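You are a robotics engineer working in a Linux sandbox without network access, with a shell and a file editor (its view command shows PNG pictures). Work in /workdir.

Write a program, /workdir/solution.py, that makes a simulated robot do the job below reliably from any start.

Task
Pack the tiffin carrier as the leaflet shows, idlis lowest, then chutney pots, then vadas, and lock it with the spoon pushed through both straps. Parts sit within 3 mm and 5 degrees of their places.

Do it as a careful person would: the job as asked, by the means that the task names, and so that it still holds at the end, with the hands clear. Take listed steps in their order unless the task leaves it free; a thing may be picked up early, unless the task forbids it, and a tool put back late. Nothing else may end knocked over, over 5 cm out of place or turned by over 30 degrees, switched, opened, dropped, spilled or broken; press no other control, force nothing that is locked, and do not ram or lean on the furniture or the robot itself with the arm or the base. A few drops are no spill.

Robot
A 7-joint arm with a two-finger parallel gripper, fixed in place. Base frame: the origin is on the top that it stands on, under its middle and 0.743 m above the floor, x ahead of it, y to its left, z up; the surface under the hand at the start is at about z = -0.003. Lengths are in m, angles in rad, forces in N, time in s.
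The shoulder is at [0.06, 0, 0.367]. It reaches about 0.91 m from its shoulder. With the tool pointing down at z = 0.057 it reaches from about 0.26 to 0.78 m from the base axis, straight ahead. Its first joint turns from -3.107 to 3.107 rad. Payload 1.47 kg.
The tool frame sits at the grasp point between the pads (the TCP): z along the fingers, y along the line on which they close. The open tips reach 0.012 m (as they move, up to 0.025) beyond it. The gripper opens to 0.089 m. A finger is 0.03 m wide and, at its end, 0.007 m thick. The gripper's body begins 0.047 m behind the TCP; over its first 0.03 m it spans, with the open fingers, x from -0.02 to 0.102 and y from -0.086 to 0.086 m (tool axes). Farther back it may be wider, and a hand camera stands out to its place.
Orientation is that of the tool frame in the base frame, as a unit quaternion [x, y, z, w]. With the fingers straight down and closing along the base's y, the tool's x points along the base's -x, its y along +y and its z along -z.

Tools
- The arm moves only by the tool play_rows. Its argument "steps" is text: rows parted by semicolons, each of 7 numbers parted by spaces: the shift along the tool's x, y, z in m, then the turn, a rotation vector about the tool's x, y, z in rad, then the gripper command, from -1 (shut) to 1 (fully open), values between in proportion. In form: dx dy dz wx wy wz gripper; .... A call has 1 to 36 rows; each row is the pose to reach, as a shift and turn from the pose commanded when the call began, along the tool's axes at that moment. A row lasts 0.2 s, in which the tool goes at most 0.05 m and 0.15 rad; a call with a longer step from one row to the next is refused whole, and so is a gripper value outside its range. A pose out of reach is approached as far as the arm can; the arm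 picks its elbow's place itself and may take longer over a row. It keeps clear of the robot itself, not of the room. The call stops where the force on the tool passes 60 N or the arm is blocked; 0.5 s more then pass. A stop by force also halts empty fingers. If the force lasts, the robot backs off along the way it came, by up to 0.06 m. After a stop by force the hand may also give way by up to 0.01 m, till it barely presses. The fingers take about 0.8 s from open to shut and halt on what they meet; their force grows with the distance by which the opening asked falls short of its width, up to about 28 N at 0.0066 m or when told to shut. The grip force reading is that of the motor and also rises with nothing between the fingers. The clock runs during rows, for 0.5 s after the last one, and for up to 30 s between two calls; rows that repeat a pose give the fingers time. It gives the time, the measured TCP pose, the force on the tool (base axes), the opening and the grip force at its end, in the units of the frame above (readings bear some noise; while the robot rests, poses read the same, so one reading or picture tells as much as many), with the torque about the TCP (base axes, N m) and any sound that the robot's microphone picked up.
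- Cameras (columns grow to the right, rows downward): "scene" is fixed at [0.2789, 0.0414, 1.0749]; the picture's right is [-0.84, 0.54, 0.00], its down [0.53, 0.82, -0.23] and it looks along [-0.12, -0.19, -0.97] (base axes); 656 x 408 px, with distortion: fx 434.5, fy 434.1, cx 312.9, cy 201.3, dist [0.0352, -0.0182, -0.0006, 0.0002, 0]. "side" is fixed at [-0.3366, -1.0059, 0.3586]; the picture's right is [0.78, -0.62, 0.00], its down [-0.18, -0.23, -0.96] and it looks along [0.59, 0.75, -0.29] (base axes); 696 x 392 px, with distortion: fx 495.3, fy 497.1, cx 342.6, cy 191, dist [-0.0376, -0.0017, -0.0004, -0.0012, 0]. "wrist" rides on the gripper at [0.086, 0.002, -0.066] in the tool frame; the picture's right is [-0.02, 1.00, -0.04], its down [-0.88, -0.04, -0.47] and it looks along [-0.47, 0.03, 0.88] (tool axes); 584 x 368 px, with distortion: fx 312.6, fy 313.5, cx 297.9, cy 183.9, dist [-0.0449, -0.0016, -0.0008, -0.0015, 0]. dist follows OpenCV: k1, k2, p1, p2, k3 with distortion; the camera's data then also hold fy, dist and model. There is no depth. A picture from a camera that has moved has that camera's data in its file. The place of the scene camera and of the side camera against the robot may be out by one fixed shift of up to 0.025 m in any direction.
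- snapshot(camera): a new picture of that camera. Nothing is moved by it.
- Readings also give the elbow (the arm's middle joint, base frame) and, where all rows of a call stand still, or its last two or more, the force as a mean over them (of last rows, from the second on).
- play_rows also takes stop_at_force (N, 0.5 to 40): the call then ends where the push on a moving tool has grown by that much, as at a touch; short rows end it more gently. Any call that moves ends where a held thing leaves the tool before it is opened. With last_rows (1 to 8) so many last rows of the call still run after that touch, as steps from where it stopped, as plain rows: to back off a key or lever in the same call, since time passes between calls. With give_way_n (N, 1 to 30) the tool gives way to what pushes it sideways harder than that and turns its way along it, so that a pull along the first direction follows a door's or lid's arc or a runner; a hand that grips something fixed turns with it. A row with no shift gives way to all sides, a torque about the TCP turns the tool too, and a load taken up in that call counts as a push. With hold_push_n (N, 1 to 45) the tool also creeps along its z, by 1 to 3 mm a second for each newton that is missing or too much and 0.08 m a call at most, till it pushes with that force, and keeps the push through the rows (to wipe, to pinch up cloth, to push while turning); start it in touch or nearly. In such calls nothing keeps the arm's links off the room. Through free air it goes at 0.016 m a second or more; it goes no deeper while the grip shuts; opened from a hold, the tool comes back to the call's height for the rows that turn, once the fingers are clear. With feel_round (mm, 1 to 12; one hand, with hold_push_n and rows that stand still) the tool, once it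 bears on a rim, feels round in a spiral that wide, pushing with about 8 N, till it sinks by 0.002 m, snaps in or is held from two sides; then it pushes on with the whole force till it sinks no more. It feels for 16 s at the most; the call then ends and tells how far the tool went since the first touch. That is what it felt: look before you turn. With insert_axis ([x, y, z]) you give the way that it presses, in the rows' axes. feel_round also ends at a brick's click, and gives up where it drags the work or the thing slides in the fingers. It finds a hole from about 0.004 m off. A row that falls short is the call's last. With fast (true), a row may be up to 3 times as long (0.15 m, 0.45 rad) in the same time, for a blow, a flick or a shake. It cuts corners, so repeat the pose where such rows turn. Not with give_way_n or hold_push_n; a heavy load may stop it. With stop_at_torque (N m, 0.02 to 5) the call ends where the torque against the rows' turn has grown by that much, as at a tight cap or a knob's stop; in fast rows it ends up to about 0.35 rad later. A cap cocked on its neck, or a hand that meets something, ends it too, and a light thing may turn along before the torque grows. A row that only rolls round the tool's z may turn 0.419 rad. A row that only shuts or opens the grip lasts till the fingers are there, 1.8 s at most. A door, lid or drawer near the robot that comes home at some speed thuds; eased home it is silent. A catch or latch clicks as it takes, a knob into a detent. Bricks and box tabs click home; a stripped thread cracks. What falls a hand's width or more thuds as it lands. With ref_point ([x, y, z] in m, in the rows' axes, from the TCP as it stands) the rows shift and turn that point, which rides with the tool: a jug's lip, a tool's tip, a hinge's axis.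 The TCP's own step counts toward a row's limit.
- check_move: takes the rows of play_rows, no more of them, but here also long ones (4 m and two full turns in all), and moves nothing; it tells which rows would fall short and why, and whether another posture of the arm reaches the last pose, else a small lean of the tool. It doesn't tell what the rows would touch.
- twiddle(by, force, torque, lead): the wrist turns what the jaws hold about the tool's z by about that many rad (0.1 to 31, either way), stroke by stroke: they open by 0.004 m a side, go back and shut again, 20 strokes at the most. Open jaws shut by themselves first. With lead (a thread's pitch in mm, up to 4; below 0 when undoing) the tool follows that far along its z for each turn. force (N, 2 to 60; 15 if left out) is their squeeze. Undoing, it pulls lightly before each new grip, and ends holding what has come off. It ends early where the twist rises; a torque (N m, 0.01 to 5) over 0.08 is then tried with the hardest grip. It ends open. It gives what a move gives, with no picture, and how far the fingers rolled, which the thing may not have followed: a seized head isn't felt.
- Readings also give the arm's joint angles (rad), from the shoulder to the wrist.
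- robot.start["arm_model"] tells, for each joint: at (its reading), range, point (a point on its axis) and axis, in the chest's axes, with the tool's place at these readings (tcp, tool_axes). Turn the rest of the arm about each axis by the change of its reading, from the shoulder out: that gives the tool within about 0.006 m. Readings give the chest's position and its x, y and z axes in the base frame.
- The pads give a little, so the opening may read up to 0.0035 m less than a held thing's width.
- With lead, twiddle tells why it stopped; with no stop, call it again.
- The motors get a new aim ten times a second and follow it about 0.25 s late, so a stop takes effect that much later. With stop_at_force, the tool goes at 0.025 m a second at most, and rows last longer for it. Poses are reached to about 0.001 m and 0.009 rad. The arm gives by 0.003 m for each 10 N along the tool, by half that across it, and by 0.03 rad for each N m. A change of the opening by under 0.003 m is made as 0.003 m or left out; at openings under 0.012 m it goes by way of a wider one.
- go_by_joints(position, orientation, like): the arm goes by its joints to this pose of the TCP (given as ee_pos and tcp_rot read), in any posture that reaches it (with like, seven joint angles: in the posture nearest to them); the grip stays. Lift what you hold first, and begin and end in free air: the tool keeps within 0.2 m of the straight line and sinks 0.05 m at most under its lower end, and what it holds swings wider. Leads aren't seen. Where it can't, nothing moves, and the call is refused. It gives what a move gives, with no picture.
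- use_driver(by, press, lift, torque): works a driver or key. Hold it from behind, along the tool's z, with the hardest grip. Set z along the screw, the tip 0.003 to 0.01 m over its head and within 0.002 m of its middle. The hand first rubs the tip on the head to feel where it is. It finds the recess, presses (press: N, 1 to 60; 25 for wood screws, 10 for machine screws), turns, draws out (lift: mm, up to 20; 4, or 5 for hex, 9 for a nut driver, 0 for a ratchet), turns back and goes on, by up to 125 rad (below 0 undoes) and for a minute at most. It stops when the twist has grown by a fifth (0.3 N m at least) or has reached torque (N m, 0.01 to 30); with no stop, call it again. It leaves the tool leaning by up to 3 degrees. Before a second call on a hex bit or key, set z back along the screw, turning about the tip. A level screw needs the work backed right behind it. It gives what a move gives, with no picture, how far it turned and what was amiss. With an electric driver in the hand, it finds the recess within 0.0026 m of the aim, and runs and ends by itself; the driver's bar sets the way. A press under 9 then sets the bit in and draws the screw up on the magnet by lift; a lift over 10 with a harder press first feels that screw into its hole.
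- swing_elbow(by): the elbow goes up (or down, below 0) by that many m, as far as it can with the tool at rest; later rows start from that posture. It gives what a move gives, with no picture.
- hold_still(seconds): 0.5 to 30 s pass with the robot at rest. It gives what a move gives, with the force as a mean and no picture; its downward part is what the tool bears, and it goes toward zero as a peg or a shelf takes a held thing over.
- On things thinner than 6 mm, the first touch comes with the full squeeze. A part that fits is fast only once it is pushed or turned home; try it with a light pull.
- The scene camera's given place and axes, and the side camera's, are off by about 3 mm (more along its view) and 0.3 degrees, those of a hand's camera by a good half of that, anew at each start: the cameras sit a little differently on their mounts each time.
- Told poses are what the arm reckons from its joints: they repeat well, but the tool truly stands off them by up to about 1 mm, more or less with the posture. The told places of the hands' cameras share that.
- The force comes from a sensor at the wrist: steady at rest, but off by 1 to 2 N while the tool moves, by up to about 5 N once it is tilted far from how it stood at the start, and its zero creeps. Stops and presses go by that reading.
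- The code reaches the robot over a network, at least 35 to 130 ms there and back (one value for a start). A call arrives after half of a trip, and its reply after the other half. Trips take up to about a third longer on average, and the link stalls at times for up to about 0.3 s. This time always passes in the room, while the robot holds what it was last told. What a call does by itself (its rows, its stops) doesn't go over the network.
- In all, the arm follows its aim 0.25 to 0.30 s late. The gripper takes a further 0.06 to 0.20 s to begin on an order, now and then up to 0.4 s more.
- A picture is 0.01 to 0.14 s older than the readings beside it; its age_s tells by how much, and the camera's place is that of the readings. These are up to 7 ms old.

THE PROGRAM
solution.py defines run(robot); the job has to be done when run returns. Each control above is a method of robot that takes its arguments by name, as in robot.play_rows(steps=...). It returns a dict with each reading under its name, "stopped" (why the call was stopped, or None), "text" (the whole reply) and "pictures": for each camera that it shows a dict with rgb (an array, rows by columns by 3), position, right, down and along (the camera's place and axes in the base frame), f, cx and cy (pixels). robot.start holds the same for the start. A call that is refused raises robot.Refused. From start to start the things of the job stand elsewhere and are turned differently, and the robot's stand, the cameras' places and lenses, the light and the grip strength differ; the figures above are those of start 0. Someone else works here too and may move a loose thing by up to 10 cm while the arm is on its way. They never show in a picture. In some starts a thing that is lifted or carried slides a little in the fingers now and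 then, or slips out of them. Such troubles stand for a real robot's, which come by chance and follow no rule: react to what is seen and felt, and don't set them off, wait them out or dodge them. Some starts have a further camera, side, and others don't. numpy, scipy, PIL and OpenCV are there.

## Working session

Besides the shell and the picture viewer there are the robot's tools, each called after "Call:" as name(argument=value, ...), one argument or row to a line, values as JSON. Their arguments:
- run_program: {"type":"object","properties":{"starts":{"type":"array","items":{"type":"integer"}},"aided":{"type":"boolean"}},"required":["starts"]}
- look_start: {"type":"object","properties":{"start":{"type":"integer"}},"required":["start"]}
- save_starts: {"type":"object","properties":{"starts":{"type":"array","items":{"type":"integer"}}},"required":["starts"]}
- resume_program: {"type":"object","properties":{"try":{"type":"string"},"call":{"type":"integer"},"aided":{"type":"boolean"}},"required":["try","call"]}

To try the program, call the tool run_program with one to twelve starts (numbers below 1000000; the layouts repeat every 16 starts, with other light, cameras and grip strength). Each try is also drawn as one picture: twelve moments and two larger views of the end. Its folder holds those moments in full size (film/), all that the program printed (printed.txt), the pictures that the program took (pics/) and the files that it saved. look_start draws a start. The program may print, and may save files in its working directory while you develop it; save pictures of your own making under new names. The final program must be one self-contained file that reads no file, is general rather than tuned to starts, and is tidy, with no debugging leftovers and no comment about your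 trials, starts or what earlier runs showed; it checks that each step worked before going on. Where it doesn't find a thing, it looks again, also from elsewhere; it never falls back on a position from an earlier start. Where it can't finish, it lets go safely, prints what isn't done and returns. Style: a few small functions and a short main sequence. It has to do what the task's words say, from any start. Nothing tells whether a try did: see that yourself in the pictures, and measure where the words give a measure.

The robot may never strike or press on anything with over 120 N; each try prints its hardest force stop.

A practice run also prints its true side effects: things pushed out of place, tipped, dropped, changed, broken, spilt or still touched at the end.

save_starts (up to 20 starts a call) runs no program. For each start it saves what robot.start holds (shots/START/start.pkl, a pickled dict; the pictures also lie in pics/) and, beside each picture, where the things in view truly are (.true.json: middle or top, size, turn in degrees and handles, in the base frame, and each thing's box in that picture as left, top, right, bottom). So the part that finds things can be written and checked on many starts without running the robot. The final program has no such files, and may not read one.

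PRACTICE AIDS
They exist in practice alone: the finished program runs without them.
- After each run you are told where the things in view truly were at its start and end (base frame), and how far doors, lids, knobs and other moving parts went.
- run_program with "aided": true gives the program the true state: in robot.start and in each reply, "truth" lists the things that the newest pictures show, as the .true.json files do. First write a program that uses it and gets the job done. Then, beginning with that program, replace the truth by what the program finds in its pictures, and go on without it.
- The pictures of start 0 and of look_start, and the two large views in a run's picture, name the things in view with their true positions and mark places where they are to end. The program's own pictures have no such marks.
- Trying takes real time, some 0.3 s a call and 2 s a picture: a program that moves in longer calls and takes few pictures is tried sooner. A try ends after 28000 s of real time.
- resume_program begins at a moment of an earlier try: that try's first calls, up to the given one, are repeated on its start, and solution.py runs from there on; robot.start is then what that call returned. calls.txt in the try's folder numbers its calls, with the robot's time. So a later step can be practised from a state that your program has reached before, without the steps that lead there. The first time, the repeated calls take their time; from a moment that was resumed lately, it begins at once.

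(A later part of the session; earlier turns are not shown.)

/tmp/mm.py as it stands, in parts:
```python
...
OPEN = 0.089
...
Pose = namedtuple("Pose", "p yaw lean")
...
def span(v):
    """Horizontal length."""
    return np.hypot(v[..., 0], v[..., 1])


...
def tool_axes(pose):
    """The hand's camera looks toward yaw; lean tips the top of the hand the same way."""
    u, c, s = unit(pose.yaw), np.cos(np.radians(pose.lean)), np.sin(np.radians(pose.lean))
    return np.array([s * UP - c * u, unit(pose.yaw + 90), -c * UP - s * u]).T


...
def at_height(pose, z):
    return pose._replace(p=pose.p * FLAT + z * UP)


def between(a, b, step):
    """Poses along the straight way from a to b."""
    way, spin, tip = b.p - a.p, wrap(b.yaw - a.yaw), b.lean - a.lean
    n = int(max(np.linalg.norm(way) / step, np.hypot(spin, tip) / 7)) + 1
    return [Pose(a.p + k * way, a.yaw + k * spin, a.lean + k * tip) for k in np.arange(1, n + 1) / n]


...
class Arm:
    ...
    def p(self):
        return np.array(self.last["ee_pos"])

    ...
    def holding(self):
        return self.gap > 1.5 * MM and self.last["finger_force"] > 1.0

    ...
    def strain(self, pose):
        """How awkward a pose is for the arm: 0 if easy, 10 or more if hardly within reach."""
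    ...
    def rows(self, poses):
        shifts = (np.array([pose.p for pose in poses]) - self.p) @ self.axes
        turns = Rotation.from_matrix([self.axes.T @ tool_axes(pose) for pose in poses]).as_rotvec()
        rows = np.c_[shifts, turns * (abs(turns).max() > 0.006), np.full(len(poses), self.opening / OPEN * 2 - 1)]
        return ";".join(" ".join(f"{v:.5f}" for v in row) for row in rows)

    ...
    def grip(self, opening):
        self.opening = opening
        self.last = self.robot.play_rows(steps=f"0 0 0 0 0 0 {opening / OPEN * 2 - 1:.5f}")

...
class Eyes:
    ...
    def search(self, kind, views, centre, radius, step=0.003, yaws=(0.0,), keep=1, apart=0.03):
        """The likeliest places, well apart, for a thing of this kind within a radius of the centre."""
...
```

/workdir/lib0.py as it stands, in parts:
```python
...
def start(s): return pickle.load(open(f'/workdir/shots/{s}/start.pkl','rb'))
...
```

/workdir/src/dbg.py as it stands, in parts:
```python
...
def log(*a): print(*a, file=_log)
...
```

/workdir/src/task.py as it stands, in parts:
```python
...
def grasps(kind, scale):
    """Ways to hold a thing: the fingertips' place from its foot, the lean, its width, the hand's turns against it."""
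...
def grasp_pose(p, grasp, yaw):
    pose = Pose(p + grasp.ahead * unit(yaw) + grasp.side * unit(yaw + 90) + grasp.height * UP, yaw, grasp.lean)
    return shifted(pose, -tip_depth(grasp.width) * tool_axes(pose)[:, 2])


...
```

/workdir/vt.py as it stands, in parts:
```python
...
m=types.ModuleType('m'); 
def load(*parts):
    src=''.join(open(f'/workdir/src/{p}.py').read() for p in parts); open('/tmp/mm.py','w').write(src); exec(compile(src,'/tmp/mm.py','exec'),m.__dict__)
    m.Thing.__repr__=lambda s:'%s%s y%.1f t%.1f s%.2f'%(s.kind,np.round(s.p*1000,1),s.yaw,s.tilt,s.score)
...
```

View /tmp/a.png

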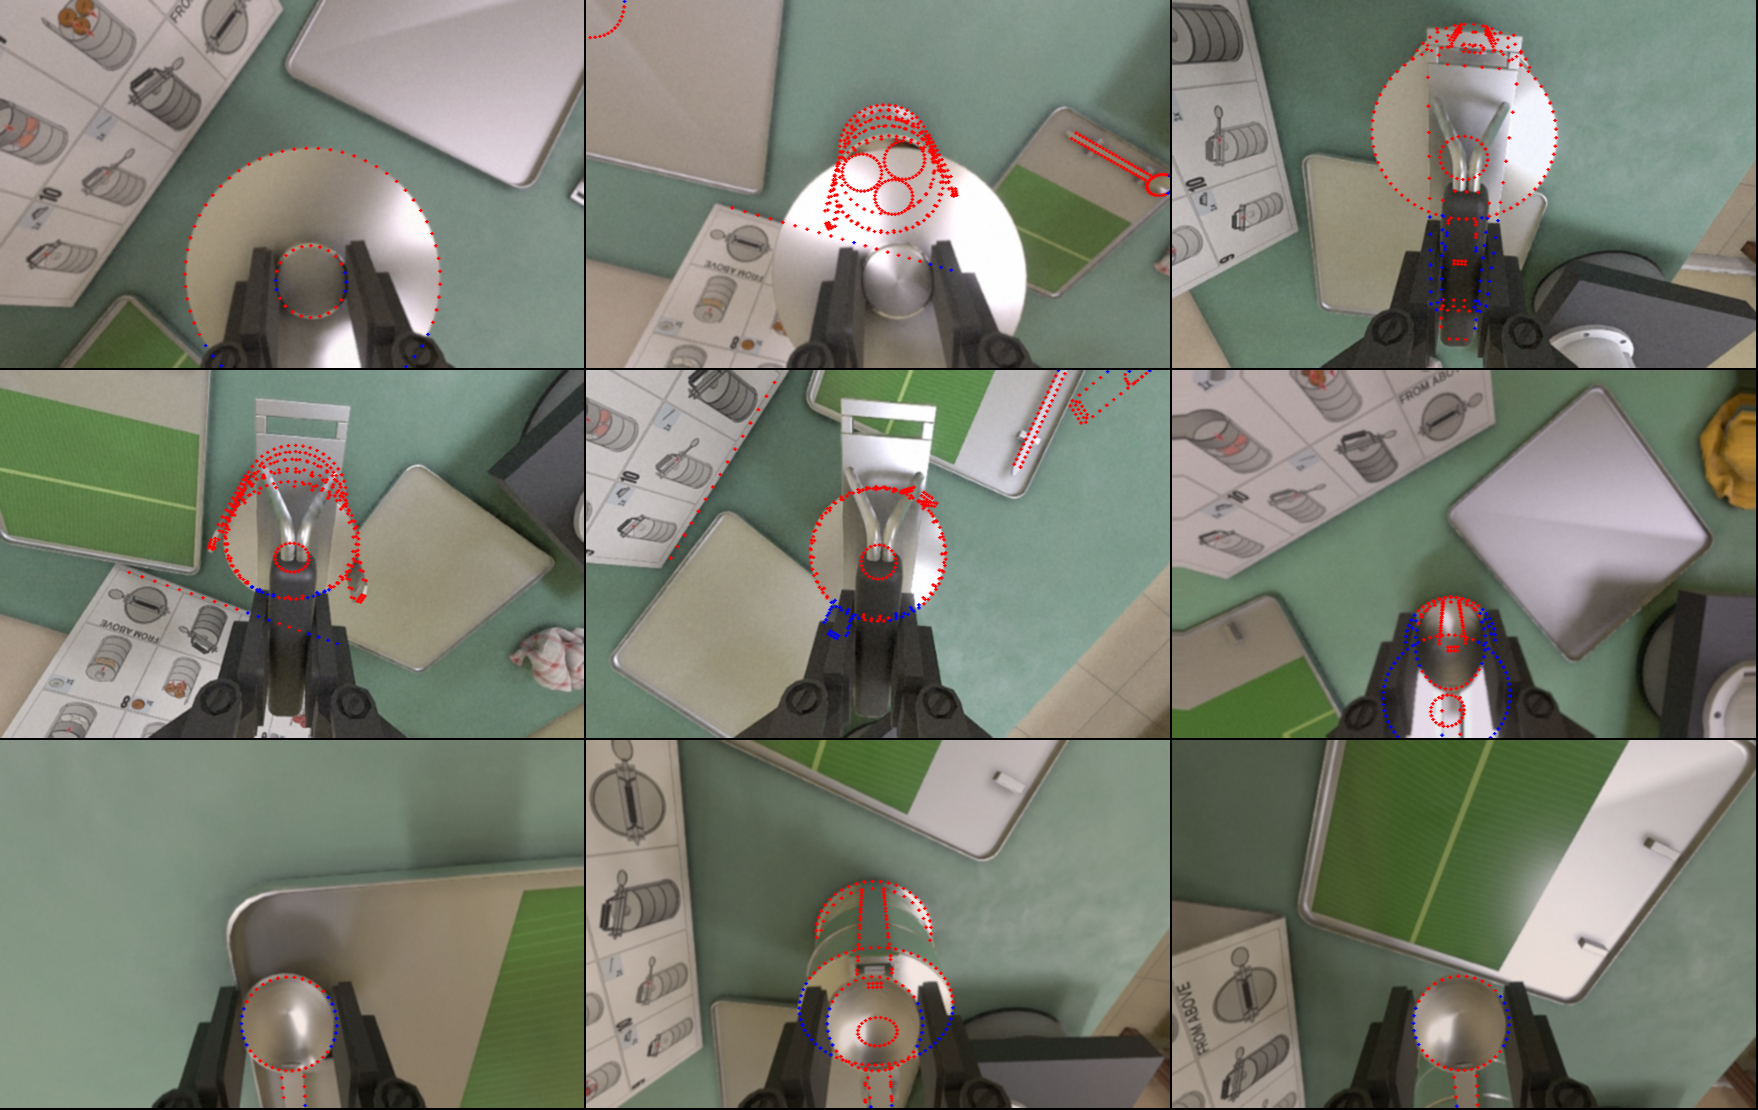

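```bash
cd /workdir && cat > bad <<'E'
#!/usr/bin/env python3
# bad RUNPREFIX limit kinds: plan, last held error, stops for results worse than limit
import sys,glob,re
for d in sorted(glob.glob(f'/workdir/runs/{sys.argv[1]}*'),key=lambda s:int(s.split('start')[1])):
    for seg in open(d+'/log.txt').read().split('\nPLAN ')[1:]:
        g=re.search(r'RESULT (\w+) seen (\[.*?\]) (\S+) TRUE (\[.*?\]) (\S+)',seg)
        if g and float(g[5])>float(sys.argv[2]):
            L=seg.split('\n'); pl=re.search(r'c\S+ \[.*',L[0])[0]; held=[re.search(r'by (\[.*?\]) ERR (.*)',l).group(2) for l in L if l.startswith('track '+g[1]) and 'ERR' in l]
            print(re.sub(' +',' ',' '.join([d.split('start')[1],re.search(r'#\d+',seg)[0],g[1],pl,'|',*held[2:-1],'| stops',str(seg.count('stopped')),'| seen',g[2],'true',g[4]])).replace('[ ','['))
E
chmod +x bad; ./bad 019 3
```

```text
0 #158 idli c8.0 [-0.006 0. 0.006 -6. 0.0451] [110. 0.014 220. 0.014] | [0.6 -0. -0.2] tilt0 [0.2 0.1 0.2] tilt0 [-0.6 1.3 -0.5] tilt0 | stops 1 | seen [-3.6 -3.7 0.1] true [-3.2 -3. -0.7]
1 #166 idli c17.1 [0.006 0. 0.0053 6. 0.0394] [150. 0.014 25. 0.014] | [-0.9 -1.5 0.7] tilt0 [0.5 -0.4 0.7] tilt0 [0.3 -0.9 1. ] tilt0 | stops 0 | seen [-0.3 2.1 -0. ] true [0.2 3. 0.6]
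1 #212 idli c31.9 [-0.006 0. 0.0061 -14. 0.0394] [305. 0.007 310. 0.014] | [-1.2 0.9 0.9] tilt0 [-0. -1.5 1.1] tilt0 [-0.7 -1.1 0.8] tilt0 | stops 1 | seen [-0.2 2.6 -0. ] true [-0. 3.2 0.6]
1 #522 vada c34.3 [0.006 0. 0.0058 20. 0.044 ] [215. 0.007 90. 0.014] | [-0.2 -0.5 0.7] tilt0 [1.3 -0.2 0.6] tilt0 [-2.6 -2.6 1.2] tilt0 [-2.5 -2.7 0.9] tilt0 | stops 1 | seen [1.6 3. 0. ] true [3.5 3.9 0.1]
2 #215 idli c18.7 [0.006 0. 0.0074 20. 0.0446] [185. 0.014 120. 0.014] | [-0.4 0.4 -0.6] tilt0 [-0.8 0.8 -0.6] tilt0 [-1.4 1.2 -0.8] tilt0 | stops 1 | seen [6. -4.1 0. ] true [4. -2.1 -0.6]
3 #161 idli c8.4 [0. 0. 0.0069 -14. 0.0455] [120. 0.014 220. 0.014] | [-1.6 2.2 -0.8] tilt0 [-0.1 -0.7 -0.1] tilt0 [1.7 0.8 1.9] tilt0 [2.4 1.1 1.6] tilt0 | stops 0 | seen [5. -3.5 0.1] true [0.8 -6.5 -0.8]
4 #155 idli c6.9 [0.006 0. 0.0056 6. 0.0417] [170. 0.014 30. 0.014] | [0.8 0.1 0.3] tilt0 [0.8 0. 0.2] tilt0 [-0.2 -0.4 0.1] tilt0 | stops 1 | seen [4.3 -0.1 0. ] true [3.5 -0.3 0.1]
7 #157 idli c8.1 [0.006 0. 0.0055 6. 0.0406] [120. 0.014 35. 0.014] | [-0.1 -1.8 0.6] tilt0 [0.3 0.4 1. ] tilt0 [0.2 0.1 1. ] tilt0 | stops 0 | seen [-3.3 2.3 -0. ] true [-4.5 1.1 0.3]
7 #552 vada c36.5 [0. 0. 0.0059 20. 0.0455] [35. 0.007 105. 0.01 ] | [-1.4 -1. 0.3] tilt0 [2.4 0.6 0.7] tilt0 [2.3 2.1 1.8] tilt0 [4.6 0.1 1.7] tilt0 [4.5 0. 1.4] tilt0 | stops 1 | seen [-5.2 -0.1 -0. ] true [-5.7 0.2 0.1]
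13 #235 idli c7.2 [0.006 0. 0.0055 6. 0.0412] [260. 0.014 30. 0.014] | [0.1 0.7 -2.2] tilt0 [0.1 0.8 -1.5] tilt0 [0.7 1.1 -1.4] tilt0 | stops 0 | seen [0.2 -5.6 -0. ] true [-5.3 -3.7 -0.8]
13 #278 idli c6.9 [0.006 0. 0.0055 6. 0.0412] [255. 0.014 150. 0.014] | [1.1 1.1 -2.2] tilt0 [-0.8 0.1 -0.9] tilt1 [-0.4 1.3 -1.7] tilt0 | stops 1 | seen [5.3 -3. 0. ] true [4.7 -1.3 -0.8]
13 #390 pot c0.7 [0.006 0. 0.0144 6. 0.0451] [200. 0.014 335. 0. ] | [3. 1.2 0.6] tilt0 [1.3 1.7 0.9] tilt0 [3.1 3.8 1.6] tilt0 [2.7 3.4 1. ] tilt0 | stops 1 | seen [-1.2 -3. -0. ] true [-2.8 -1.5 -0.9]
```

```bash
cd /workdir && for s in 1 2 3 7 13; do echo "== $s"; grep -B3 TROUBLE runs/019_start$s/log.txt | grep -vE "^--|snap|find_again|frame is not|hold" | sed -E 's/ M \[[^]]*\]//; s/; the commanded pose is now the measured one//; s/ +/ /g' | cut -c1-190 | awk '!s[$0]++' | head -13; done
```

```text
== 1
 #645 play 1 t914 [281.3 171.5 329.5] y-99.7 l-15.0 r-0.0 F [-0.4, 0.3, 0.7] g88.4/0.0 q [ 0.8 -0.5 -0. 2.5 -0.2 1.4 -0.6] 
 #646 play 1 t915 [281.4 171.5 329.7] y-99.7 l-15.0 r-0.0 F [-0.3, 0.3, 0.8] g88.4/0.1 q [ 0.8 -0.5 -0. 2.5 -0.2 1.4 -0.6] 
 #647 check_move would fall short: row 15 (row 15: the arm would meet the robot's body; short by 0.017 m and 0.0 rad; no clear posture reaches the last pose from here; it does with the tool 
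TROUBLE out of reach
 #675 play 1 t946 [283.4 168.8 330.6] y-98.6 l0.1 r0.1 F [-0.5, 0.4, 0.4] g88.4/0.1 q [ 0.6 -0.7 0. 2.6 0. 1.2 -0.8] 
 #676 play 1 t947 [283.3 168.7 329.4] y-98.6 l0.1 r0.1 F [-0.5, 0.2, 0.6] g88.4/0.0 q [ 0.6 -0.7 0. 2.6 0. 1.2 -0.8] 
 #677 check_move would fall short: row 14, 15 (row 14: the arm would meet the robot's body; short by 0.006 m and 0.0 rad; no clear posture reaches the last pose from here; it does with the t
 #705 play 1 t980 [283.6 168.9 330.1] y81.2 l-0.3 r-0.1 F [-0.3, 0.3, 0.7] g88.4/0.1 q [ 1.3 -0.8 -0.6 2.6 -0.4 1.3 2.8] 
 #706 play 1 t981 [282.2 168.7 330.2] y81.2 l-0.3 r-0.1 F [-0.4, 0.4, 0.5] g88.4/0.0 q [ 1.3 -0.8 -0.6 2.6 -0.4 1.3 2.8] 
 #707 check_move would fall short: row 10, 14, 15 (row 10: the arm would meet the robot's body; short by 0.008 m and 0.0 rad; no clear posture reaches the last pose from here; it does with t
 #735 play 1 t1013 [279. 174.7 330.3] y81.2 l21.9 r-0.2 F [-0.2, 0.3, 0.4] g88.4/0.1 q [ 1.8 -0.6 -0.8 2.4 -0.5 1.6 3. ] 
 #736 play 1 t1014 [278.8 173.6 329.1] y81.3 l21.9 r-0.2 F [-0.4, 0.3, 0.6] g88.4/0.0 q [ 1.7 -0.6 -0.7 2.4 -0.5 1.6 2.9] 
 #737 check_move would fall short: row 15 (row 15: the arm would meet the robot's body; short by 0.019 m and 0.0 rad; no clear posture reaches the last pose from here; it does with the tool 
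== 2
 #415 play 1 t584 [250.8 115.3 152.1] y160.1 l-0.1 r0.1 F [-0.68, 0.25, -0.08] g16.8/0.0 q [ 0.2 -0.6 0.6 3.1 0.5 0.6 0.6] 
 #416 play 1 t585 [250.8 115.3 152.1] y160.1 l-0.1 r0.1 F [-0.7, 0.4, -0.1] g16.8/0.0 q [ 0.2 -0.6 0.6 3.1 0.5 0.6 0.6] 
 #417 play 15 stop_at=4 t588 [250.8 115.1 91.5] y160.1 l-0.1 r0.1 F [-0.8, 0.0, 0.1] g16.8/0.1 q [ 0.1 -0.1 0.6 3.1 0.5 0.2 0.6] stopped in row 15: the arm was blocked (arm near the robot's 
TROUBLE stopped in row 15: the arm was blocked (arm near the robot's body)
== 3
 #270 play 1 t390 [273.4 -48.1 102.7] y-156.8 l0.0 r0.0 F [0.6, -0.2, -1.4] g4.9/26.5 q [ 0.5 -0.3 -1. 3.1 -0.8 0.3 -0.1] 
 #271 play 18 stop_at=3 t393 [273. -48. 96.9] y-156.8 l0.0 r-0.1 F [0.2, 0.0, 0.2] g4.9/26.6 q [ 0.5 -0.2 -1. 3.1 -0.8 0.3 -0.1] stopped in row 9: the force on the tool changed by as much as
seat 6.513643015323186
TROUBLE the tin does not seat
track tin[247.9 10.3 42.1] y-86.7 t0.0 s0.47 by [ 0. -0.9 0.1] ERR [-1.1 -0.7 0.1] tilt0
 #428 play 1 t613 [250.1 -23.6 251.9] y92.9 l-14.0 r0.1 F [0.2, 0.1, -0.7] g49.7/27.2 q [-1.2 -1.2 0.7 2.9 0.8 1.7 0.4] 
 #429 play 16 stop_at=4 t616 [249.9 -22.5 209.4] y92.9 l-14.0 r0.1 F [0.2, 0.1, -0.6] g49.7/27.5 q [-1.2 -1.2 0.9 3. 0.9 1.5 0.4] out of reach, approached as far as the arm can
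TROUBLE out of reach
 #671 play 1 t948 [253.9 10.6 180.7] y-177.1 l-15.1 r0.1 F [0.0, 0.6, -0.9] g34.3/28.0 q [-0.3 -0.5 0.4 2.9 0.2 1. -0.2] 
 #672 play 18 stop_at=3 t950 [253.8 11.1 172.2] y-177.1 l-15.1 r0.1 F [0.0, 0.1, 0.2] g34.3/27.8 q [-0.3 -0.5 0.4 2.9 0.2 1. -0.2] stopped in row 11: the force on the tool changed by as much
seat 4.069579383072064
TROUBLE the lid does not seat
 #723 play 1 t1020 [255. 12. 179.5] y-157.3 l-15.0 r-0.1 F [0.0, 0.4, -1.1] g34.3/27.7 q [ 0.9 -0.7 -0.9 2.9 -0.7 1.2 0.3] 
== 7
LOST tin[ 494. -214.4 37.9] y-71.4 t0.0 s0.13 by [-1. -2.4 0. ] ERR [-1. -1.4 -0.1] tilt0
 #410 play 1 t572 [ 516.7 -159.3 235. ] y156.4 l33.1 r-0.3 F [-0.4, -0.2, -0.9] g6.6/25.7 q [-1.9 -0.2 1.7 2.5 1. 0. -0.7] 
 #411 play 11 stop_at=4 t574 [ 517.4 -158.4 198.9] y156.4 l33.1 r-0.3 F [-0.6, -0.6, -0.8] g6.6/25.9 q [-2.6 -0.2 2.5 2.4 1.6 -0.1 -1.3] stopped in row 5: the force on the tool changed by as
TROUBLE the tin does not go in
== 13
track idli[721.2 88.9 -6.3] y-0.0 t0.0 s0.52 by [ 0.2 -0.9 0. ] ERR [ 0.2 -0.1 -2.3] tilt0
TROUBLE the idli is not between the fingers
 #464 check_move every row is in reach
 #465 play 5 t712 [ 213.6 -157.7 250.4] y-179.8 l-0.0 r0.2 F [0.4, -0.5, -0.3] g88.9/0.1 q [-1.4 -1. 0.6 2.9 0.5 1.2 -1.2] 
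 #466 play 5 t714 [ 214.4 -158.1 180.1] y-179.8 l-0.0 r0.1 F [0.1, -0.3, -0.3] g88.9/0.1 q [-1.3 -0.8 0.7 3. 0.7 0.9 -1.2] out of reach, approached as far as the arm can
TROUBLE out of reach
 #486 check_move every row is in reach
 #487 play 4 t739 [ 233.6 -155.7 250.2] y-160.1 l0.0 r-0.1 F [0.5, -0.3, 0.0] g88.9/0.1 q [-1.4 -1. 0.6 2.9 0.5 1.2 -1.5] 
 #488 play 5 t740 [ 232.6 -155.5 169.1] y-160.0 l0.2 r-0.2 F [0.5, -0.6, -0.1] g88.9/0.1 q [-1.3 -0.7 0.8 3. 0.7 0.8 -1.6] out of reach, approached as far as the arm can
 #737 play 1 t1086 [408.8 -25.2 217.9] y95.1 l-0.2 r0.1 F [0.1, -0.4, -1.0] g13.7/27.6 q [-0.1 -0.2 -0. 2.6 0. 0.7 1.4] 
 #738 play 33 stop_at=3 t1088 [408.6 -24.8 213.6] y95.1 l-0.1 r0.1 F [-0.1, -0.1, 0.4] g13.7/27.7 q [-0.1 -0.2 -0. 2.6 0. 0.7 1.4] stopped in row 7: the force on the tool changed by as much 
seat 23.21676330260361
TROUBLE the handle does not seat
```

```bash
cd /workdir && grep -E "PLAN spoon|would fall" runs/019_start1/log.txt | tail -22 | cut -c1-330 | awk 'NR<=5||NR%5==1||NR%5==2'; python3 t11.py 019_start1:3,4,5; W=200 ./lg 019_start3 420 429
```

```text
   #638 check_move would fall short: row 15 (row 15: the arm would meet the robot's body; short by 0.015 m and 0.0 rad; no clear posture reaches the last pose from here; it does with the tool turned by [0.035, 0.244, -0.07] rad about the base axes)
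   #640 check_move would fall short: row 15 (row 15: the arm would meet the robot's body; short by 0.016 m and 0.0 rad; no clear posture reaches the last pose from here; it does with the tool turned by [0.035, 0.244, -0.07] rad about the base axes)
   #647 check_move would fall short: row 15 (row 15: the arm would meet the robot's body; short by 0.017 m and 0.0 rad; no clear posture reaches the last pose from here; it does with the tool turned by [0.035, 0.244, -0.07] rad about the base axes)
PLAN spoon[215.3 117.6  -2.2] y81.4 t0.0 s0.48 c11.4 [-0.      0.      0.0075  0.      0.0319] [180.      0.007 180.      0.   ]
   #666 check_move would fall short: row 14, 15 (row 14: the arm would meet the robot's body; short by 0.007 m and 0.0 rad; no clear posture reaches the last pose from here; it does with the tool turned by [0.035, 0.262, 0.0] rad about the base axes)
   #668 check_move would fall short: row 14, 15 (row 14: the arm would meet the robot's body; short by 0.007 m and 0.0 rad; no clear posture reaches the last pose from here; it does with the tool turned by [0.035, 0.262, 0.0] rad about the base axes)
   #670 check_move would fall short: row 14, 15 (row 14: the arm would meet the robot's body; short by 0.007 m and 0.0 rad; no clear posture reaches the last pose from here; it does with the tool turned by [0.035, 0.262, 0.0] rad about the base axes)
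   #698 check_move would fall short: row 14, 15 (row 14: joint 4 at its end (1 is at the shoulder); short by 0.018 m and 0.0 rad; no clear posture reaches the last pose from here; it does with the tool turned by [-0.157, 0.209, 0.0] rad about the base axes)
   #700 check_move would fall short: row 10, 14, 15 (row 10: the arm would meet the robot's body; short by 0.008 m and 0.0 rad; no clear posture reaches the last pose from here; it does with the tool turned by [-0.157, 0.209, 0.0] rad about the base axes)
   #728 check_move would fall short: row 15 (row 15: the arm would meet the robot's body; short by 0.019 m and 0.0 rad; no clear posture reaches the last pose from here; it does with the tool turned by [-0.157, 0.192, -0.07] rad about the base axes)
   #730 check_move would fall short: row 15 (row 15: the arm would meet the robot's body; short by 0.021 m and 0.0 rad; no clear posture reaches the last pose from here; it does with the tool turned by [-0.157, 0.192, -0.07] rad about the base axes)
   #758 check_move would fall short: row 14, 15 (row 14: the arm would meet the robot's body; short by 0.004 m and 0.0 rad; no clear posture reaches the last pose from here; it does with the tool turned by [-0.157, 0.175, -0.105] rad about the base axes)
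   #765 check_move would fall short: row 14, 15 (row 14: the arm would meet the robot's body; short by 0.004 m and 0.0 rad; no clear posture reaches the last pose from here; it does with the tool turned by [-0.157, 0.175, -0.105] rad about the base axes)
 #420 snap s067
track pot[ 207.8 -326.7 -1.8] y0.0 t0.0 s0.73 by [-0.1 -0.3 0.1] ERR [-0.2 -0.7 -0.8] tilt0
 #421 play 6 t605 [ 207.9 -325.7 86.4] y115.0 l-14.1 r-0.1 F [0.2, -0.3, -1.0] M [0.07, 0.04, -0.01] g49.7/28.0 q [-1.1 0.3 -0. 2.4 0. 0.6 -0. ] 
 #422 play 10 t607 [ 208.3 -325.3 330. ] y115.0 l-14.1 r-0.1 F [0.4, -0.2, -1.1] M [0.05, 0.06, 0.01] g49.7/27.6 q [-1.1 -0.2 -0. 2.2 -0. 1.4 -0. ] 
 #423 go_b t609 [337.9 -33.4 329.6] y92.9 l-14.1 r0.2 F [0.2, 0.0, -1.0] M [0.04, 0.03, 0.01] g49.7/28.0 q [-1.1 -0.8 0.6 2.5 0.6 1.5 0.7] 
 #424 check_move every row is in reach
 #425 play 5 t611 [250.6 -24. 251.7] y92.9 l-14.0 r-0.0 F [0.2, 0.4, -1.0] M [-0.04, 0.04, 0.01] g49.7/27.4 q [-1.2 -1.2 0.7 2.9 0.8 1.6 0.4] 
 #426 hold t612 [250.8 -23.9 251.8] y92.9 l-14.0 r0.1 F [0.12, 0.29, -0.91] M [-0.06, 0.04, 0.01] g49.7/27.8 
 #427 snap s068
track pot[250.5 -24. 213.5] y-22.1 t0.3 s0.66 by [-0. 0.3 0.1] ERR [-0.5 -0. -0.5] tilt0
track frame[248.6 11. -6.7] y2.9 t0.0 s0.33 by [-0.3 1.3 0. ] ERR [-0.4 0. -1.7] tilt0 dyaw-0.1
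track tin[247.9 10.3 42.1] y-86.7 t0.0 s0.47 by [ 0. -0.9 0.1] ERR [-1.1 -0.7 0.1] tilt0
 #428 play 1 t613 [250.1 -23.6 251.9] y92.9 l-14.0 r0.1 F [0.2, 0.1, -0.7] M [0.0, 0.04, 0.01] g49.7/27.2 q [-1.2 -1.2 0.7 2.9 0.8 1.7 0.4] 
 #429 play 16 stop_at=4 t616 [249.9 -22.5 209.4] y92.9 l-14.0 r0.1 F [0.2, 0.1, -0.6] M [0.0, 0.04, 0.0] g49.7/27.5 q [-1.2 -1.2 0.9 3. 0.9 1.5 0.4] out of reach, approached as far as the arm can
TROUBLE out of reachTraceback (most recent call last):
  File "/workdir/t11.py", line 21, in <module>
    b,v,shown=moment(run,k); shown=shown or b.things
              ~~~~~~^^^^^^^
  File "/workdir/t11.py", line 8, in moment
    c=L(f'/workdir/runs/{run}/s{k:03d}.pkl'); b=state(run,c['call']); v=view(c,b.mount); shown=[]
                                                ~~~~~^^^^^^^^^^^^^^^
  File "/workdir/t11.py", line 3, in state
    f=max((int(re.search(r'state(\d+)',f)[1]),f) for f in glob.glob(f'/workdir/runs/{run}/state*.pkl') if int(re.search(r'state(\d+)',f)[1])<=call)[1]
      ~~~^^^^^^^^^^^^^^^^^^^^^^^^^^^^^^^^^^^^^^^^^^^^^^^^^^^^^^^^^^^^^^^^^^^^^^^^^^^^^^^^^^^^^^^^^^^^^^^^^^^^^^^^^^^^^^^^^^^^^^^^^^^^^^^^^^^^^^^^^^
ValueError: max() iterable argument is empty
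```

View /tmp/a.png

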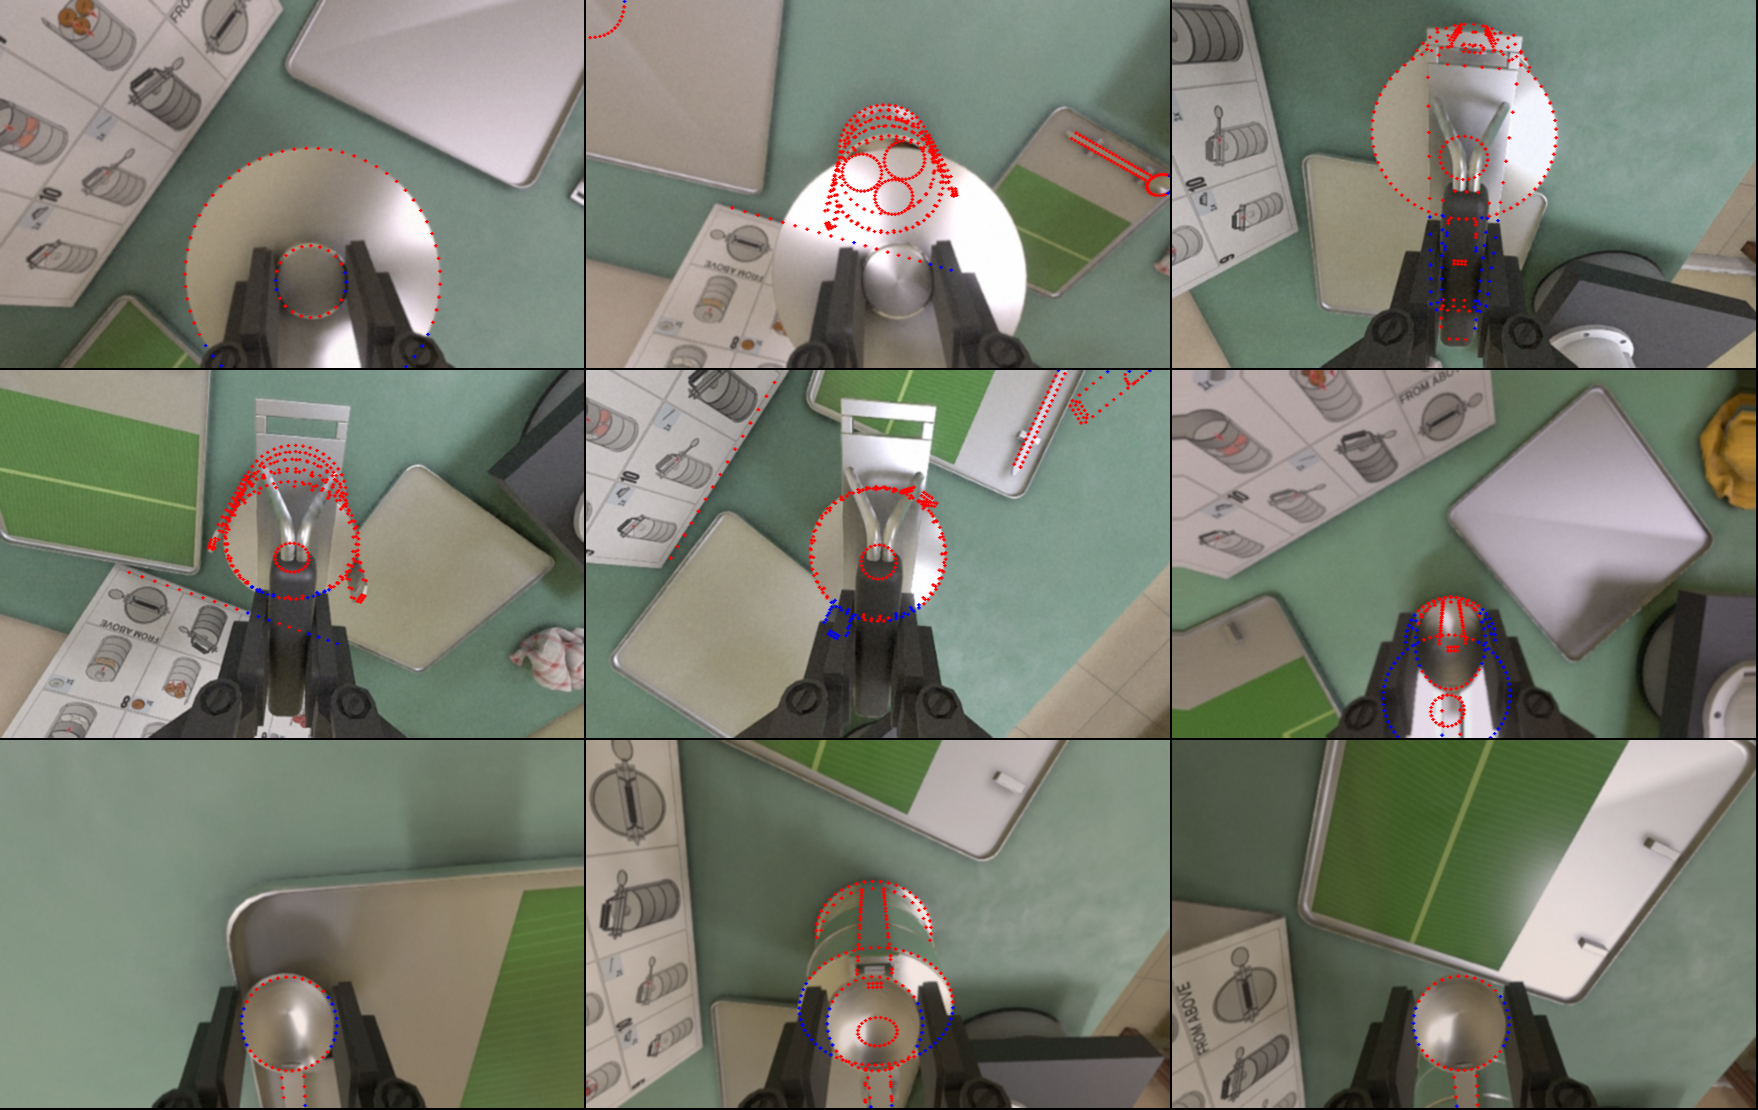

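```bash
cd /workdir && sed -i 's/if int(re.search(r.state(\\d+).,f)\[1\])<=call)/if int(re.search(r"state(\\d+)",f)[1])<=max(call,60))/' t11.py && cat > src/exp.py <<'E'


def run(robot):
    arm = Arm(robot); s = .000938
    for op in (OPEN, 0.046):
        arm.grip(op)
        for g in grasps("spoon", s):
            pose = grasp_pose(np.array([.2153, .1176, -.0022]), g, 81.4 + g.turns[0])
            print(op, g.turns, g.lean, '%.1f' % arm.strain(pose), robot.check_move(steps=arm.rows([pose]))['text'][24:175])
    for pose in (Pose(np.array([.25, -.024, .085]), 93, -14), Pose(np.array([.214, -.158, .045]), 180, 0), Pose(np.array([.25, .115, .05]), 160, 0), Pose(np.array([.1, -.5, .05]), -60, 0), Pose(np.array([.1, -.5, .05]), 0, 20)):
        o = robot.check_move(steps=arm.rows([pose])); print('%.1f' % arm.strain(pose), list(o), o['text'][:250])
E
./mk task.py exp.py; grep -n "PLAN spoon" -A3 runs/019_start1/log.txt | head -4 | cut -c1-100
```

```text
886:PLAN spoon[215.4 116.1  -2.2] y80.3 t0.0 s0.42 c9.3 [  0.0016   0.       0.009  -15.       0.031
887-   #634 play 4 t901 [ 333.8 -255.7  330. ] y174.2 l0.1 r-0.1 F [-0.5, 0.4, 0.5] M [-0.04, -0.05,
888-   #635 go_b  t905 [281.4 171.7 329.2] y-99.5 l-15.0 r-0.1 F [-0.1, 0.1, 0.5] M [0.0, -0.02, 0.0
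889-   #636 check_move would fall short: row 15 (row 15: the arm would meet the robot's body; short 
```

Call:
resume_program(
  try="019_start1",
  call=5,
)

```text
start 1: the program ran to its end; ended at 8 s after 27 calls; force stops 0; side effects: none; picture: runs/020_start1/film.png
truly, at the start (base frame, m): tiffin frame middle [0.334, -0.259, 0.076], turned -5.0 degrees; tiffin tin middle [0.37, -0.448, 0.019], turned -136.0 degrees; tiffin tin middle [0.203, -0.617, 0.019], turned -42.0 degrees; tiffin tin middle [0.339, -0.594, 0.019], turned -38.0 degrees; tiffin lid middle [0.2, -0.474, 0.011], turned 67.0 degrees; idli middle [0.29, 0.081, 0.006], turned -177.0 degrees; idli middle [0.275, -0.051, 0.006], turned 174.0 degrees; idli middle [0.423, -0.034, 0.006], turned -45.0 degrees; idli middle [0.414, -0.11, 0.006], turned 72.0 degrees; chutney pot middle [0.328, -0.095, 0.011], turned 73.0 degrees; chutney pot middle [0.359, -0.019, 0.011], turned -125.0 degrees; chutney pot middle [0.4, 0.02, 0.011], turned -38.0 degrees; vada middle [0.358, 0.085, 0.006], turned 170.0 degrees; vada middle [0.291, 0.02, 0.006], turned 2.0 degrees; vada middle [0.434, 0.086, 0.006], turned 26.0 degrees; tiffin handle middle [0.053, -0.477, 0.016], turned 75.0 degrees
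truly, at the end (base frame, m): tiffin frame middle [0.334, -0.259, 0.076], turned -5.0 degrees; tiffin tin middle [0.37, -0.448, 0.019], turned -136.0 degrees; tiffin tin middle [0.203, -0.617, 0.019], turned -42.0 degrees; tiffin tin middle [0.339, -0.594, 0.019], turned -38.0 degrees; tiffin lid middle [0.2, -0.474, 0.011], turned 67.0 degrees; idli middle [0.29, 0.081, 0.006], turned -177.0 degrees; idli middle [0.275, -0.051, 0.006], turned 174.0 degrees; idli middle [0.423, -0.034, 0.006], turned -45.0 degrees; idli middle [0.414, -0.11, 0.006], turned 72.0 degrees; chutney pot middle [0.328, -0.095, 0.011], turned 73.0 degrees; chutney pot middle [0.359, -0.019, 0.011], turned -125.0 degrees; chutney pot middle [0.4, 0.02, 0.011], turned -38.0 degrees; vada middle [0.358, 0.085, 0.006], turned 170.0 degrees; vada middle [0.291, 0.02, 0.006], turned 2.0 degrees; vada middle [0.434, 0.086, 0.006], turned 26.0 degrees; tiffin handle middle [0.053, -0.477, 0.016], turned 75.0 degrees
body; short by 0.279 m and 1.187 rad; no clear posture reaches the last pose from here; it does with the tool tu
0.089 (0,) 22 2.6 (row 1: the arm would meet the robot's body; short by 0.03 m and 0.052 rad; no clear posture reaches the last pose from here; it does with the tool tur
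0.089 (180,) 22 39.7 (row 1: the arm would meet the robot's body; short by 0.205 m and 0.873 rad; no clear posture reaches the last pose from here; it does with the tool tu
0.089 (0,) 33 4.1 (row 1: the arm would meet the robot's body; short by 0.033 m and 0.07 rad; no clear posture reaches the last pose from here; it does with the tool tur
0.089 (180,) 33 43.9 (row 1: the arm would meet the robot's body; short by 0.157 m and 0.681 rad; no clear posture reaches the last pose from here; it does with the tool tu
0.046 (0,) -15 33.4 (row 1: joint 4 at its end (1 is at the shoulder); short by 0.212 m and 0.419 rad; another posture of the arm reaches the last pose)
0.046 (180,) -15 0.0 (row 1: the arm would meet the robot's body; short by 0.347 m and 1.466 rad; another posture of the arm reaches the last pose)
0.046 (0,) 0 6.6 (row 1: joint 2, 4 at its end (1 is at the shoulder); short by 0.214 m and 0.384 rad; another posture of the arm reaches the last pose)
0.046 (180,) 0 4.7 (row 1: the arm would meet the robot's body; short by 0.309 m and 1.292 rad; another posture of the arm reaches the last pose)
0.046 (0,) 12 2.3 (row 1: joint 2, 4 at its end (1 is at the shoulder); short by 0.203 m and 0.367 rad; another posture of the arm reaches the last pose)
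0.046 (180,) 12 27.7 (row 1: the arm would meet the robot's body; short by 0.279 m and 1.187 rad; another posture of the arm reaches the last pose)
0.046 (0,) 22 2.6 
0.046 (180,) 22 39.7 (row 1: the arm would meet the robot's body; short by 0.205 m and 0.873 rad; no clear posture reaches the last pose from here; it does with the tool tu
0.046 (0,) 33 4.1 
0.046 (180,) 33 43.9 (row 1: the arm would meet the robot's body; short by 0.157 m and 0.681 rad; no clear posture reaches the last pose from here; it does with the tool tu
0.6 ['stopped', 'text', 'every row is in reach', 'pictures'] every row is in reach
0.1 ['stopped', 'text', 'every row is in reach', 'pictures'] every row is in reach
0.1 ['stopped', 'text', 'every row is in reach', 'pictures'] every row is in reach
1.8 ['stopped', 'text', 'every row is in reach', 'pictures'] every row is in reach
0.1 ['stopped', 'text', 'every row is in reach', 'pictures'] every row is in reach
```

```bash
cd /workdir && cat > src/exp.py <<'E'


def run(robot):
    arm = Arm(robot); arm.opening = 0 if arm.holding() else arm.gap
    goal = at_height(arm.pose, .11)
    for k in range(4):
        poses = between(arm.pose, goal, .01)
        print(robot.check_move(steps=arm.rows(poses))['text'][:200])
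        arm.last = o = robot.play_rows(steps=arm.rows(poses))
        print(o['ee_pos'], o['joint angles'], o['stopped'], [k for k in o if k.startswith('out')])
        if arm.p[2] < .115: break
E
./mk task.py exp.py; python3 -c "
import pickle;print(pickle.load(open('runs/019_start3/start.pkl','rb'))['arm_model']['range'])"; W=200 ./lg 019_start13 461 466;  W=200 ./lg 019_start2 408 413
```

```text
[[-3.05433, 3.05433], [-2.02458, 2.05949], [-3.05433, 3.05433], [-0.05236, 3.15905], [-3.05433, 3.05433], [-1.65806, 3.10669], [-3.05433, 3.05433]]
 #461 snap s071
track frame[408.9 -23.5 -10.6] y-85.1 t0.0 s0.27 by [ 0.5 -0.4 -0. ] ERR [ 0.9 -0.5 -2.6] tilt0 dyaw-0.1
track tin[409.9 -22.9 32.7] y-5.0 t0.0 s0.37 by [ 0.5 -1.6 0. ] ERR [ 1.9 0.1 -2.3] tilt0
track pot[378.6 -26.5 38.5] y-4.3 t0.0 s0.73 by [-0.2 -1.5 -0. ] ERR [ 1.6 -1.5 -1.5] tilt0
RESULT pot seen [-0.6 -0.8 0. ] 1.0 TRUE [-0.8 0.6 -0.9] 1.4 tilt0
STATE 461
PLAN tin[214. -99.3 -6.4] y-0.0 t0.0 s0.35 c0.1 [-0. 0.0588 0.0201 0. 0.0029] [180. 0.014 230. 0. ]
 #462 play 4 t707 [378.5 -23.4 329.7] y-174.5 l12.1 r0.2 F [0.5, -0.2, -0.5] M [0.05, 0.08, 0.01] g88.9/0.1 q [ 0.9 -1. -0.8 2.6 -0.7 1.2 0.5] 
 #463 go_b t711 [ 256. -200.7 330.3] y-179.8 l0.1 r0.2 F [0.2, -0.5, -0.2] M [0.1, 0.03, 0.0] g88.9/0.0 q [-1.5 -0.8 0.6 2.6 0.4 1.3 -1.2] 
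 #464 check_move every row is in reach
 #465 play 5 t712 [ 213.6 -157.7 250.4] y-179.8 l-0.0 r0.2 F [0.4, -0.5, -0.3] M [0.09, 0.08, 0.0] g88.9/0.1 q [-1.4 -1. 0.6 2.9 0.5 1.2 -1.2] 
 #466 play 5 t714 [ 214.4 -158.1 180.1] y-179.8 l-0.0 r0.1 F [0.1, -0.3, -0.3] M [0.06, 0.03, 0.0] g88.9/0.1 q [-1.3 -0.8 0.7 3. 0.7 0.9 -1.2] out of reach, approached as far as the arm can
TROUBLE out of reach
 #408 play 4 t576 [ 286.7 -273.9 330. ] y-166.3 l-0.1 r-0.0 F [-0.9, -0.1, -0.2] M [0.02, -0.14, 0.0] g88.8/0.0 q [-0.9 -0.4 -0. 2.4 -0. 1.1 -1.1] 
 #409 go_b t578 [299.6 144.9 329.7] y160.1 l0.0 r0.2 F [-0.7, 0.3, 0.1] M [-0.03, -0.11, 0.0] g88.8/0.1 q [-0.2 -0.8 0.6 2.6 0.5 1.3 0.4] 
 #410 check_move every row is in reach
 #411 play 4 t580 [251.2 114.1 249.7] y160.1 l-0.1 r0.1 F [-0.3, 0.0, -0.1] M [0.0, -0.05, 0.0] g88.8/0.0 q [-0.1 -1. 0.6 2.9 0.5 1.2 0.4] 
 #412 play 4 t582 [250.6 115.3 151.3] y160.1 l-0.2 r0.2 F [-0.5, 0.0, -0.1] M [0.02, -0.07, 0.0] g88.8/0.1 q [ 0.2 -0.6 0.6 3.1 0.5 0.6 0.6] 
 #413 hold t583 [250.8 115.2 152.1] y160.1 l-0.1 r0.1 F [-0.67, 0.19, -0.08] M [0.0, -0.1, 0.0] g88.8/0.1 
```

Call:
resume_program(
  try="019_start3",
  call=429,
)

```text
start 3: the program ran to its end; ended at 621 s after 8 calls; force stops 0; side effects: tiffin pot2 is still touched; picture: runs/021_start3/film.png
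truly, at the start (base frame, m): tiffin frame middle [0.252, 0.01, 0.089], turned -177.0 degrees; tiffin tin middle [0.202, 0.277, 0.023], turned -176.0 degrees; tiffin tin middle [0.343, 0.218, 0.023], turned -96.0 degrees; tiffin tin middle [0.399, 0.353, 0.023], turned 114.0 degrees; tiffin lid middle [0.259, 0.411, 0.014], turned 38.0 degrees; idli middle [0.413, -0.008, 0.005], turned 9.0 degrees; idli middle [0.234, -0.149, 0.01], turned 138.0 degrees; idli middle [0.363, -0.292, 0.01], turned 51.0 degrees; idli middle [0.215, -0.262, 0.01], turned -126.0 degrees; chutney pot middle [0.313, -0.175, 0.015], turned 50.0 degrees; chutney pot middle [0.359, -0.356, 0.015], turned 65.0 degrees; chutney pot middle [0.208, -0.326, 0.015], turned 43.0 degrees; vada middle [0.373, -0.197, 0.01], turned 177.0 degrees; vada middle [0.284, -0.266, 0.01], turned 169.0 degrees; vada middle [0.275, -0.329, 0.01], turned 3.0 degrees; tiffin handle middle [0.0, -0.292, 0.021], turned -104.0 degrees
truly, at the end (base frame, m): tiffin frame middle [0.249, 0.012, 0.089], turned 172.0 degrees; tiffin tin middle [0.248, 0.01, 0.067], turned 99.0 degrees; tiffin tin middle [0.344, 0.217, 0.023], turned -96.0 degrees; tiffin tin middle [0.248, 0.011, 0.024], turned 78.0 degrees; tiffin lid middle [0.259, 0.411, 0.014], turned 38.0 degrees; idli middle [0.271, -0.017, 0.016], turned 14.0 degrees; idli middle [0.223, 0.04, 0.016], turned 131.0 degrees; idli middle [0.221, -0.016, 0.016], turned 137.0 degrees; idli middle [0.279, 0.032, 0.016], turned -58.0 degrees; chutney pot middle [0.219, 0.026, 0.065], turned 54.0 degrees; chutney pot middle [0.277, 0.029, 0.065], turned 134.0 degrees; chutney pot middle [0.25, -0.022, 0.189], turned 21.0 degrees; vada middle [0.373, -0.197,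 0.01], turned 177.0 degrees; vada middle [0.284, -0.266, 0.01], turned 169.0 degrees; vada middle [0.275, -0.329, 0.01], turned 3.0 degrees; tiffin handle middle [0.0, -0.292, 0.021], turned -104.0 degrees
would fall short: row 1, 2, 3, 4, 5, 6, 7, 8, 9, 10 (row 1: the arm would meet the robot's body; short by 0.01 m and 0.0 rad; another posture of the arm reaches the last pose)
[0.2504, -0.0229, 0.2096] [-1.206, -1.203, 0.876, 2.978, 0.939, 1.532, 0.431] None ['out of reach, approached as far as the arm can']
would fall short: row 1, 2, 3, 4, 5, 6, 7, 8, 9, 10 (row 1: the arm would meet the robot's body; short by 0.01 m and 0.0 rad; another posture of the arm reaches the last pose)
[0.2504, -0.0229, 0.2096] [-1.206, -1.203, 0.876, 2.978, 0.939, 1.532, 0.431] None ['out of reach, approached as far as the arm can']
would fall short: row 1, 2, 3, 4, 5, 6, 7, 8, 9, 10 (row 1: the arm would meet the robot's body; short by 0.01 m and 0.0 rad; another posture of the arm reaches the last pose)
[0.2504, -0.0229, 0.2096] [-1.206, -1.203, 0.876, 2.978, 0.939, 1.532, 0.431] None ['out of reach, approached as far as the arm can']
would fall short: row 1, 2, 3, 4, 5, 6, 7, 8, 9, 10 (row 1: the arm would meet the robot's body; short by 0.01 m and 0.0 rad; another posture of the arm reaches the last pose)
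[0.2504, -0.0229, 0.2096] [-1.206, -1.203, 0.876, 2.978, 0.939, 1.532, 0.431] None ['out of reach, approached as far as the arm can']
```

```bash
cd /workdir && cat > /tmp/t.py <<'E'
import sys; sys.path.insert(0,'/workdir')
from vt import *
R=[]
for f in glob.glob('/workdir/runs/01[5-9]*/log.txt')+glob.glob('/workdir/runs/02*/log.txt'):
    for l in open(f):
        g=re.search(r'play .*? t\d+ \[(.*?)\] y(\S+) l(\S+) .* q \[(.*?)\]',l)
        if g:
            p=np.array(g[1].split(),float)/1000; pose=m.Pose(p,float(g[2]),float(g[3])); w=p-.247*m.tool_axes(pose)[:,2]-[.06,0,.367]; q=np.array(g[4].split(),float)
            bad='out of reach' in l or 'blocked' in l
            if (m.span(w)<.24 and w[2]<.07) or bad: R.append((int(np.sign(q[2]) if abs(q[2])>.25 else 0),round(m.span(w)*200)*5,round(q[6]*2)/2,bad,int(w[2]*1000),q[3]))
import itertools
for k,g in itertools.groupby(sorted(R),key=lambda r:r[:4]):
    g=list(g); print('%+d r%d q7%+.1f %s z%d q4 %.1f'%(*k[:3],'BAD' if k[3] else '',min(r[4] for r in g),max(r[5] for r in g)),end=' | ')
E
python3 /tmp/t.py
```

```text
-1 r180 q7+1.0  z-72 q4 3.2 | -1 r200 q7+0.0  z-70 q4 3.1 | -1 r200 q7+0.5  z-78 q4 3.2 | -1 r200 q7+1.5  z2 q4 3.2 | -1 r200 q7+2.5  z-59 q4 2.8 | -1 r205 q7-1.0  z-39 q4 3.1 | -1 r205 q7+0.5  z30 q4 3.1 | -1 r210 q7+0.5  z-21 q4 3.1 | -1 r210 q7+1.0  z-86 q4 2.9 | -1 r210 q7+1.5  z-61 q4 2.9 | -1 r215 q7-2.5  z-88 q4 3.1 | -1 r215 q7-0.5  z-81 q4 3.1 | -1 r215 q7+0.0  z-51 q4 3.1 | -1 r215 q7+0.5  z-88 q4 3.1 | -1 r215 q7+1.0  z-80 q4 3.1 | -1 r215 q7+1.5  z-71 q4 3.0 | -1 r215 q7+2.0  z-38 q4 2.8 | -1 r220 q7+0.0  z-23 q4 3.1 | -1 r220 q7+0.5  z-72 q4 3.0 | -1 r220 q7+1.0  z-27 q4 3.1 | -1 r220 q7+1.5  z18 q4 3.1 | -1 r220 q7+2.0  z-96 q4 3.1 | -1 r220 q7+2.5  z-99 q4 3.1 | -1 r220 q7+3.0  z-68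 q4 3.1 | -1 r225 q7-1.0  z-92 q4 3.1 | -1 r225 q7-0.5  z-38 q4 3.1 | -1 r225 q7+0.0  z-68 q4 3.1 | -1 r225 q7+0.5  z-70 q4 3.0 | -1 r225 q7+1.5  z18 q4 3.1 | -1 r225 q7+2.0  z-82 q4 3.0 | -1 r225 q7+3.0  z-67 q4 2.8 | -1 r230 q7-0.5  z-39 q4 3.1 | -1 r230 q7+0.0  z-70 q4 3.0 | -1 r235 q7+0.5  z-83 q4 3.0 | -1 r235 q7+1.0  z-63 q4 3.0 | -1 r235 q7+1.5  z-93 q4 2.8 | +0 r200 q7+2.5  z-70 q4 2.8 | +0 r215 q7+0.5  z-58 q4 3.1 | +0 r220 q7+0.5  z-70 q4 2.9 | +0 r220 q7+2.5  z-48 q4 3.0 | +0 r220 q7+3.0  z-98 q4 2.7 | +0 r225 q7-1.5  z-70 q4 2.9 | +0 r225 q7+3.0  z-98 q4 2.7 | +0 r265 q7+1.0 BAD z207 q4 2.7 | +1 r210 q7+0.5 BAD z82 q4 3.0 | +1 r215 q7-0.5  z10 q4 3.1 | +1 r215 q7+0.0  z-40 q4 3.1 | +1 r215 q7+0.5  z22 q4 3.1 | +1 r220 q7-1.0  z60 q4 3.0 | +1 r220 q7-1.0 BAD z60 q4 3.0 | +1 r220 q7-0.5  z10 q4 3.1 | +1 r220 q7+0.0  z-92 q4 3.1 | +1 r220 q7+0.5  z1 q4 3.1 | +1 r225 q7+0.5  z-28 q4 3.1 | +1 r225 q7+0.5 BAD z-28 q4 3.1 | +1 r230 q7-1.5  z49 q4 3.0 | +1 r230 q7-1.5 BAD z49 q4 3.0 | 
```

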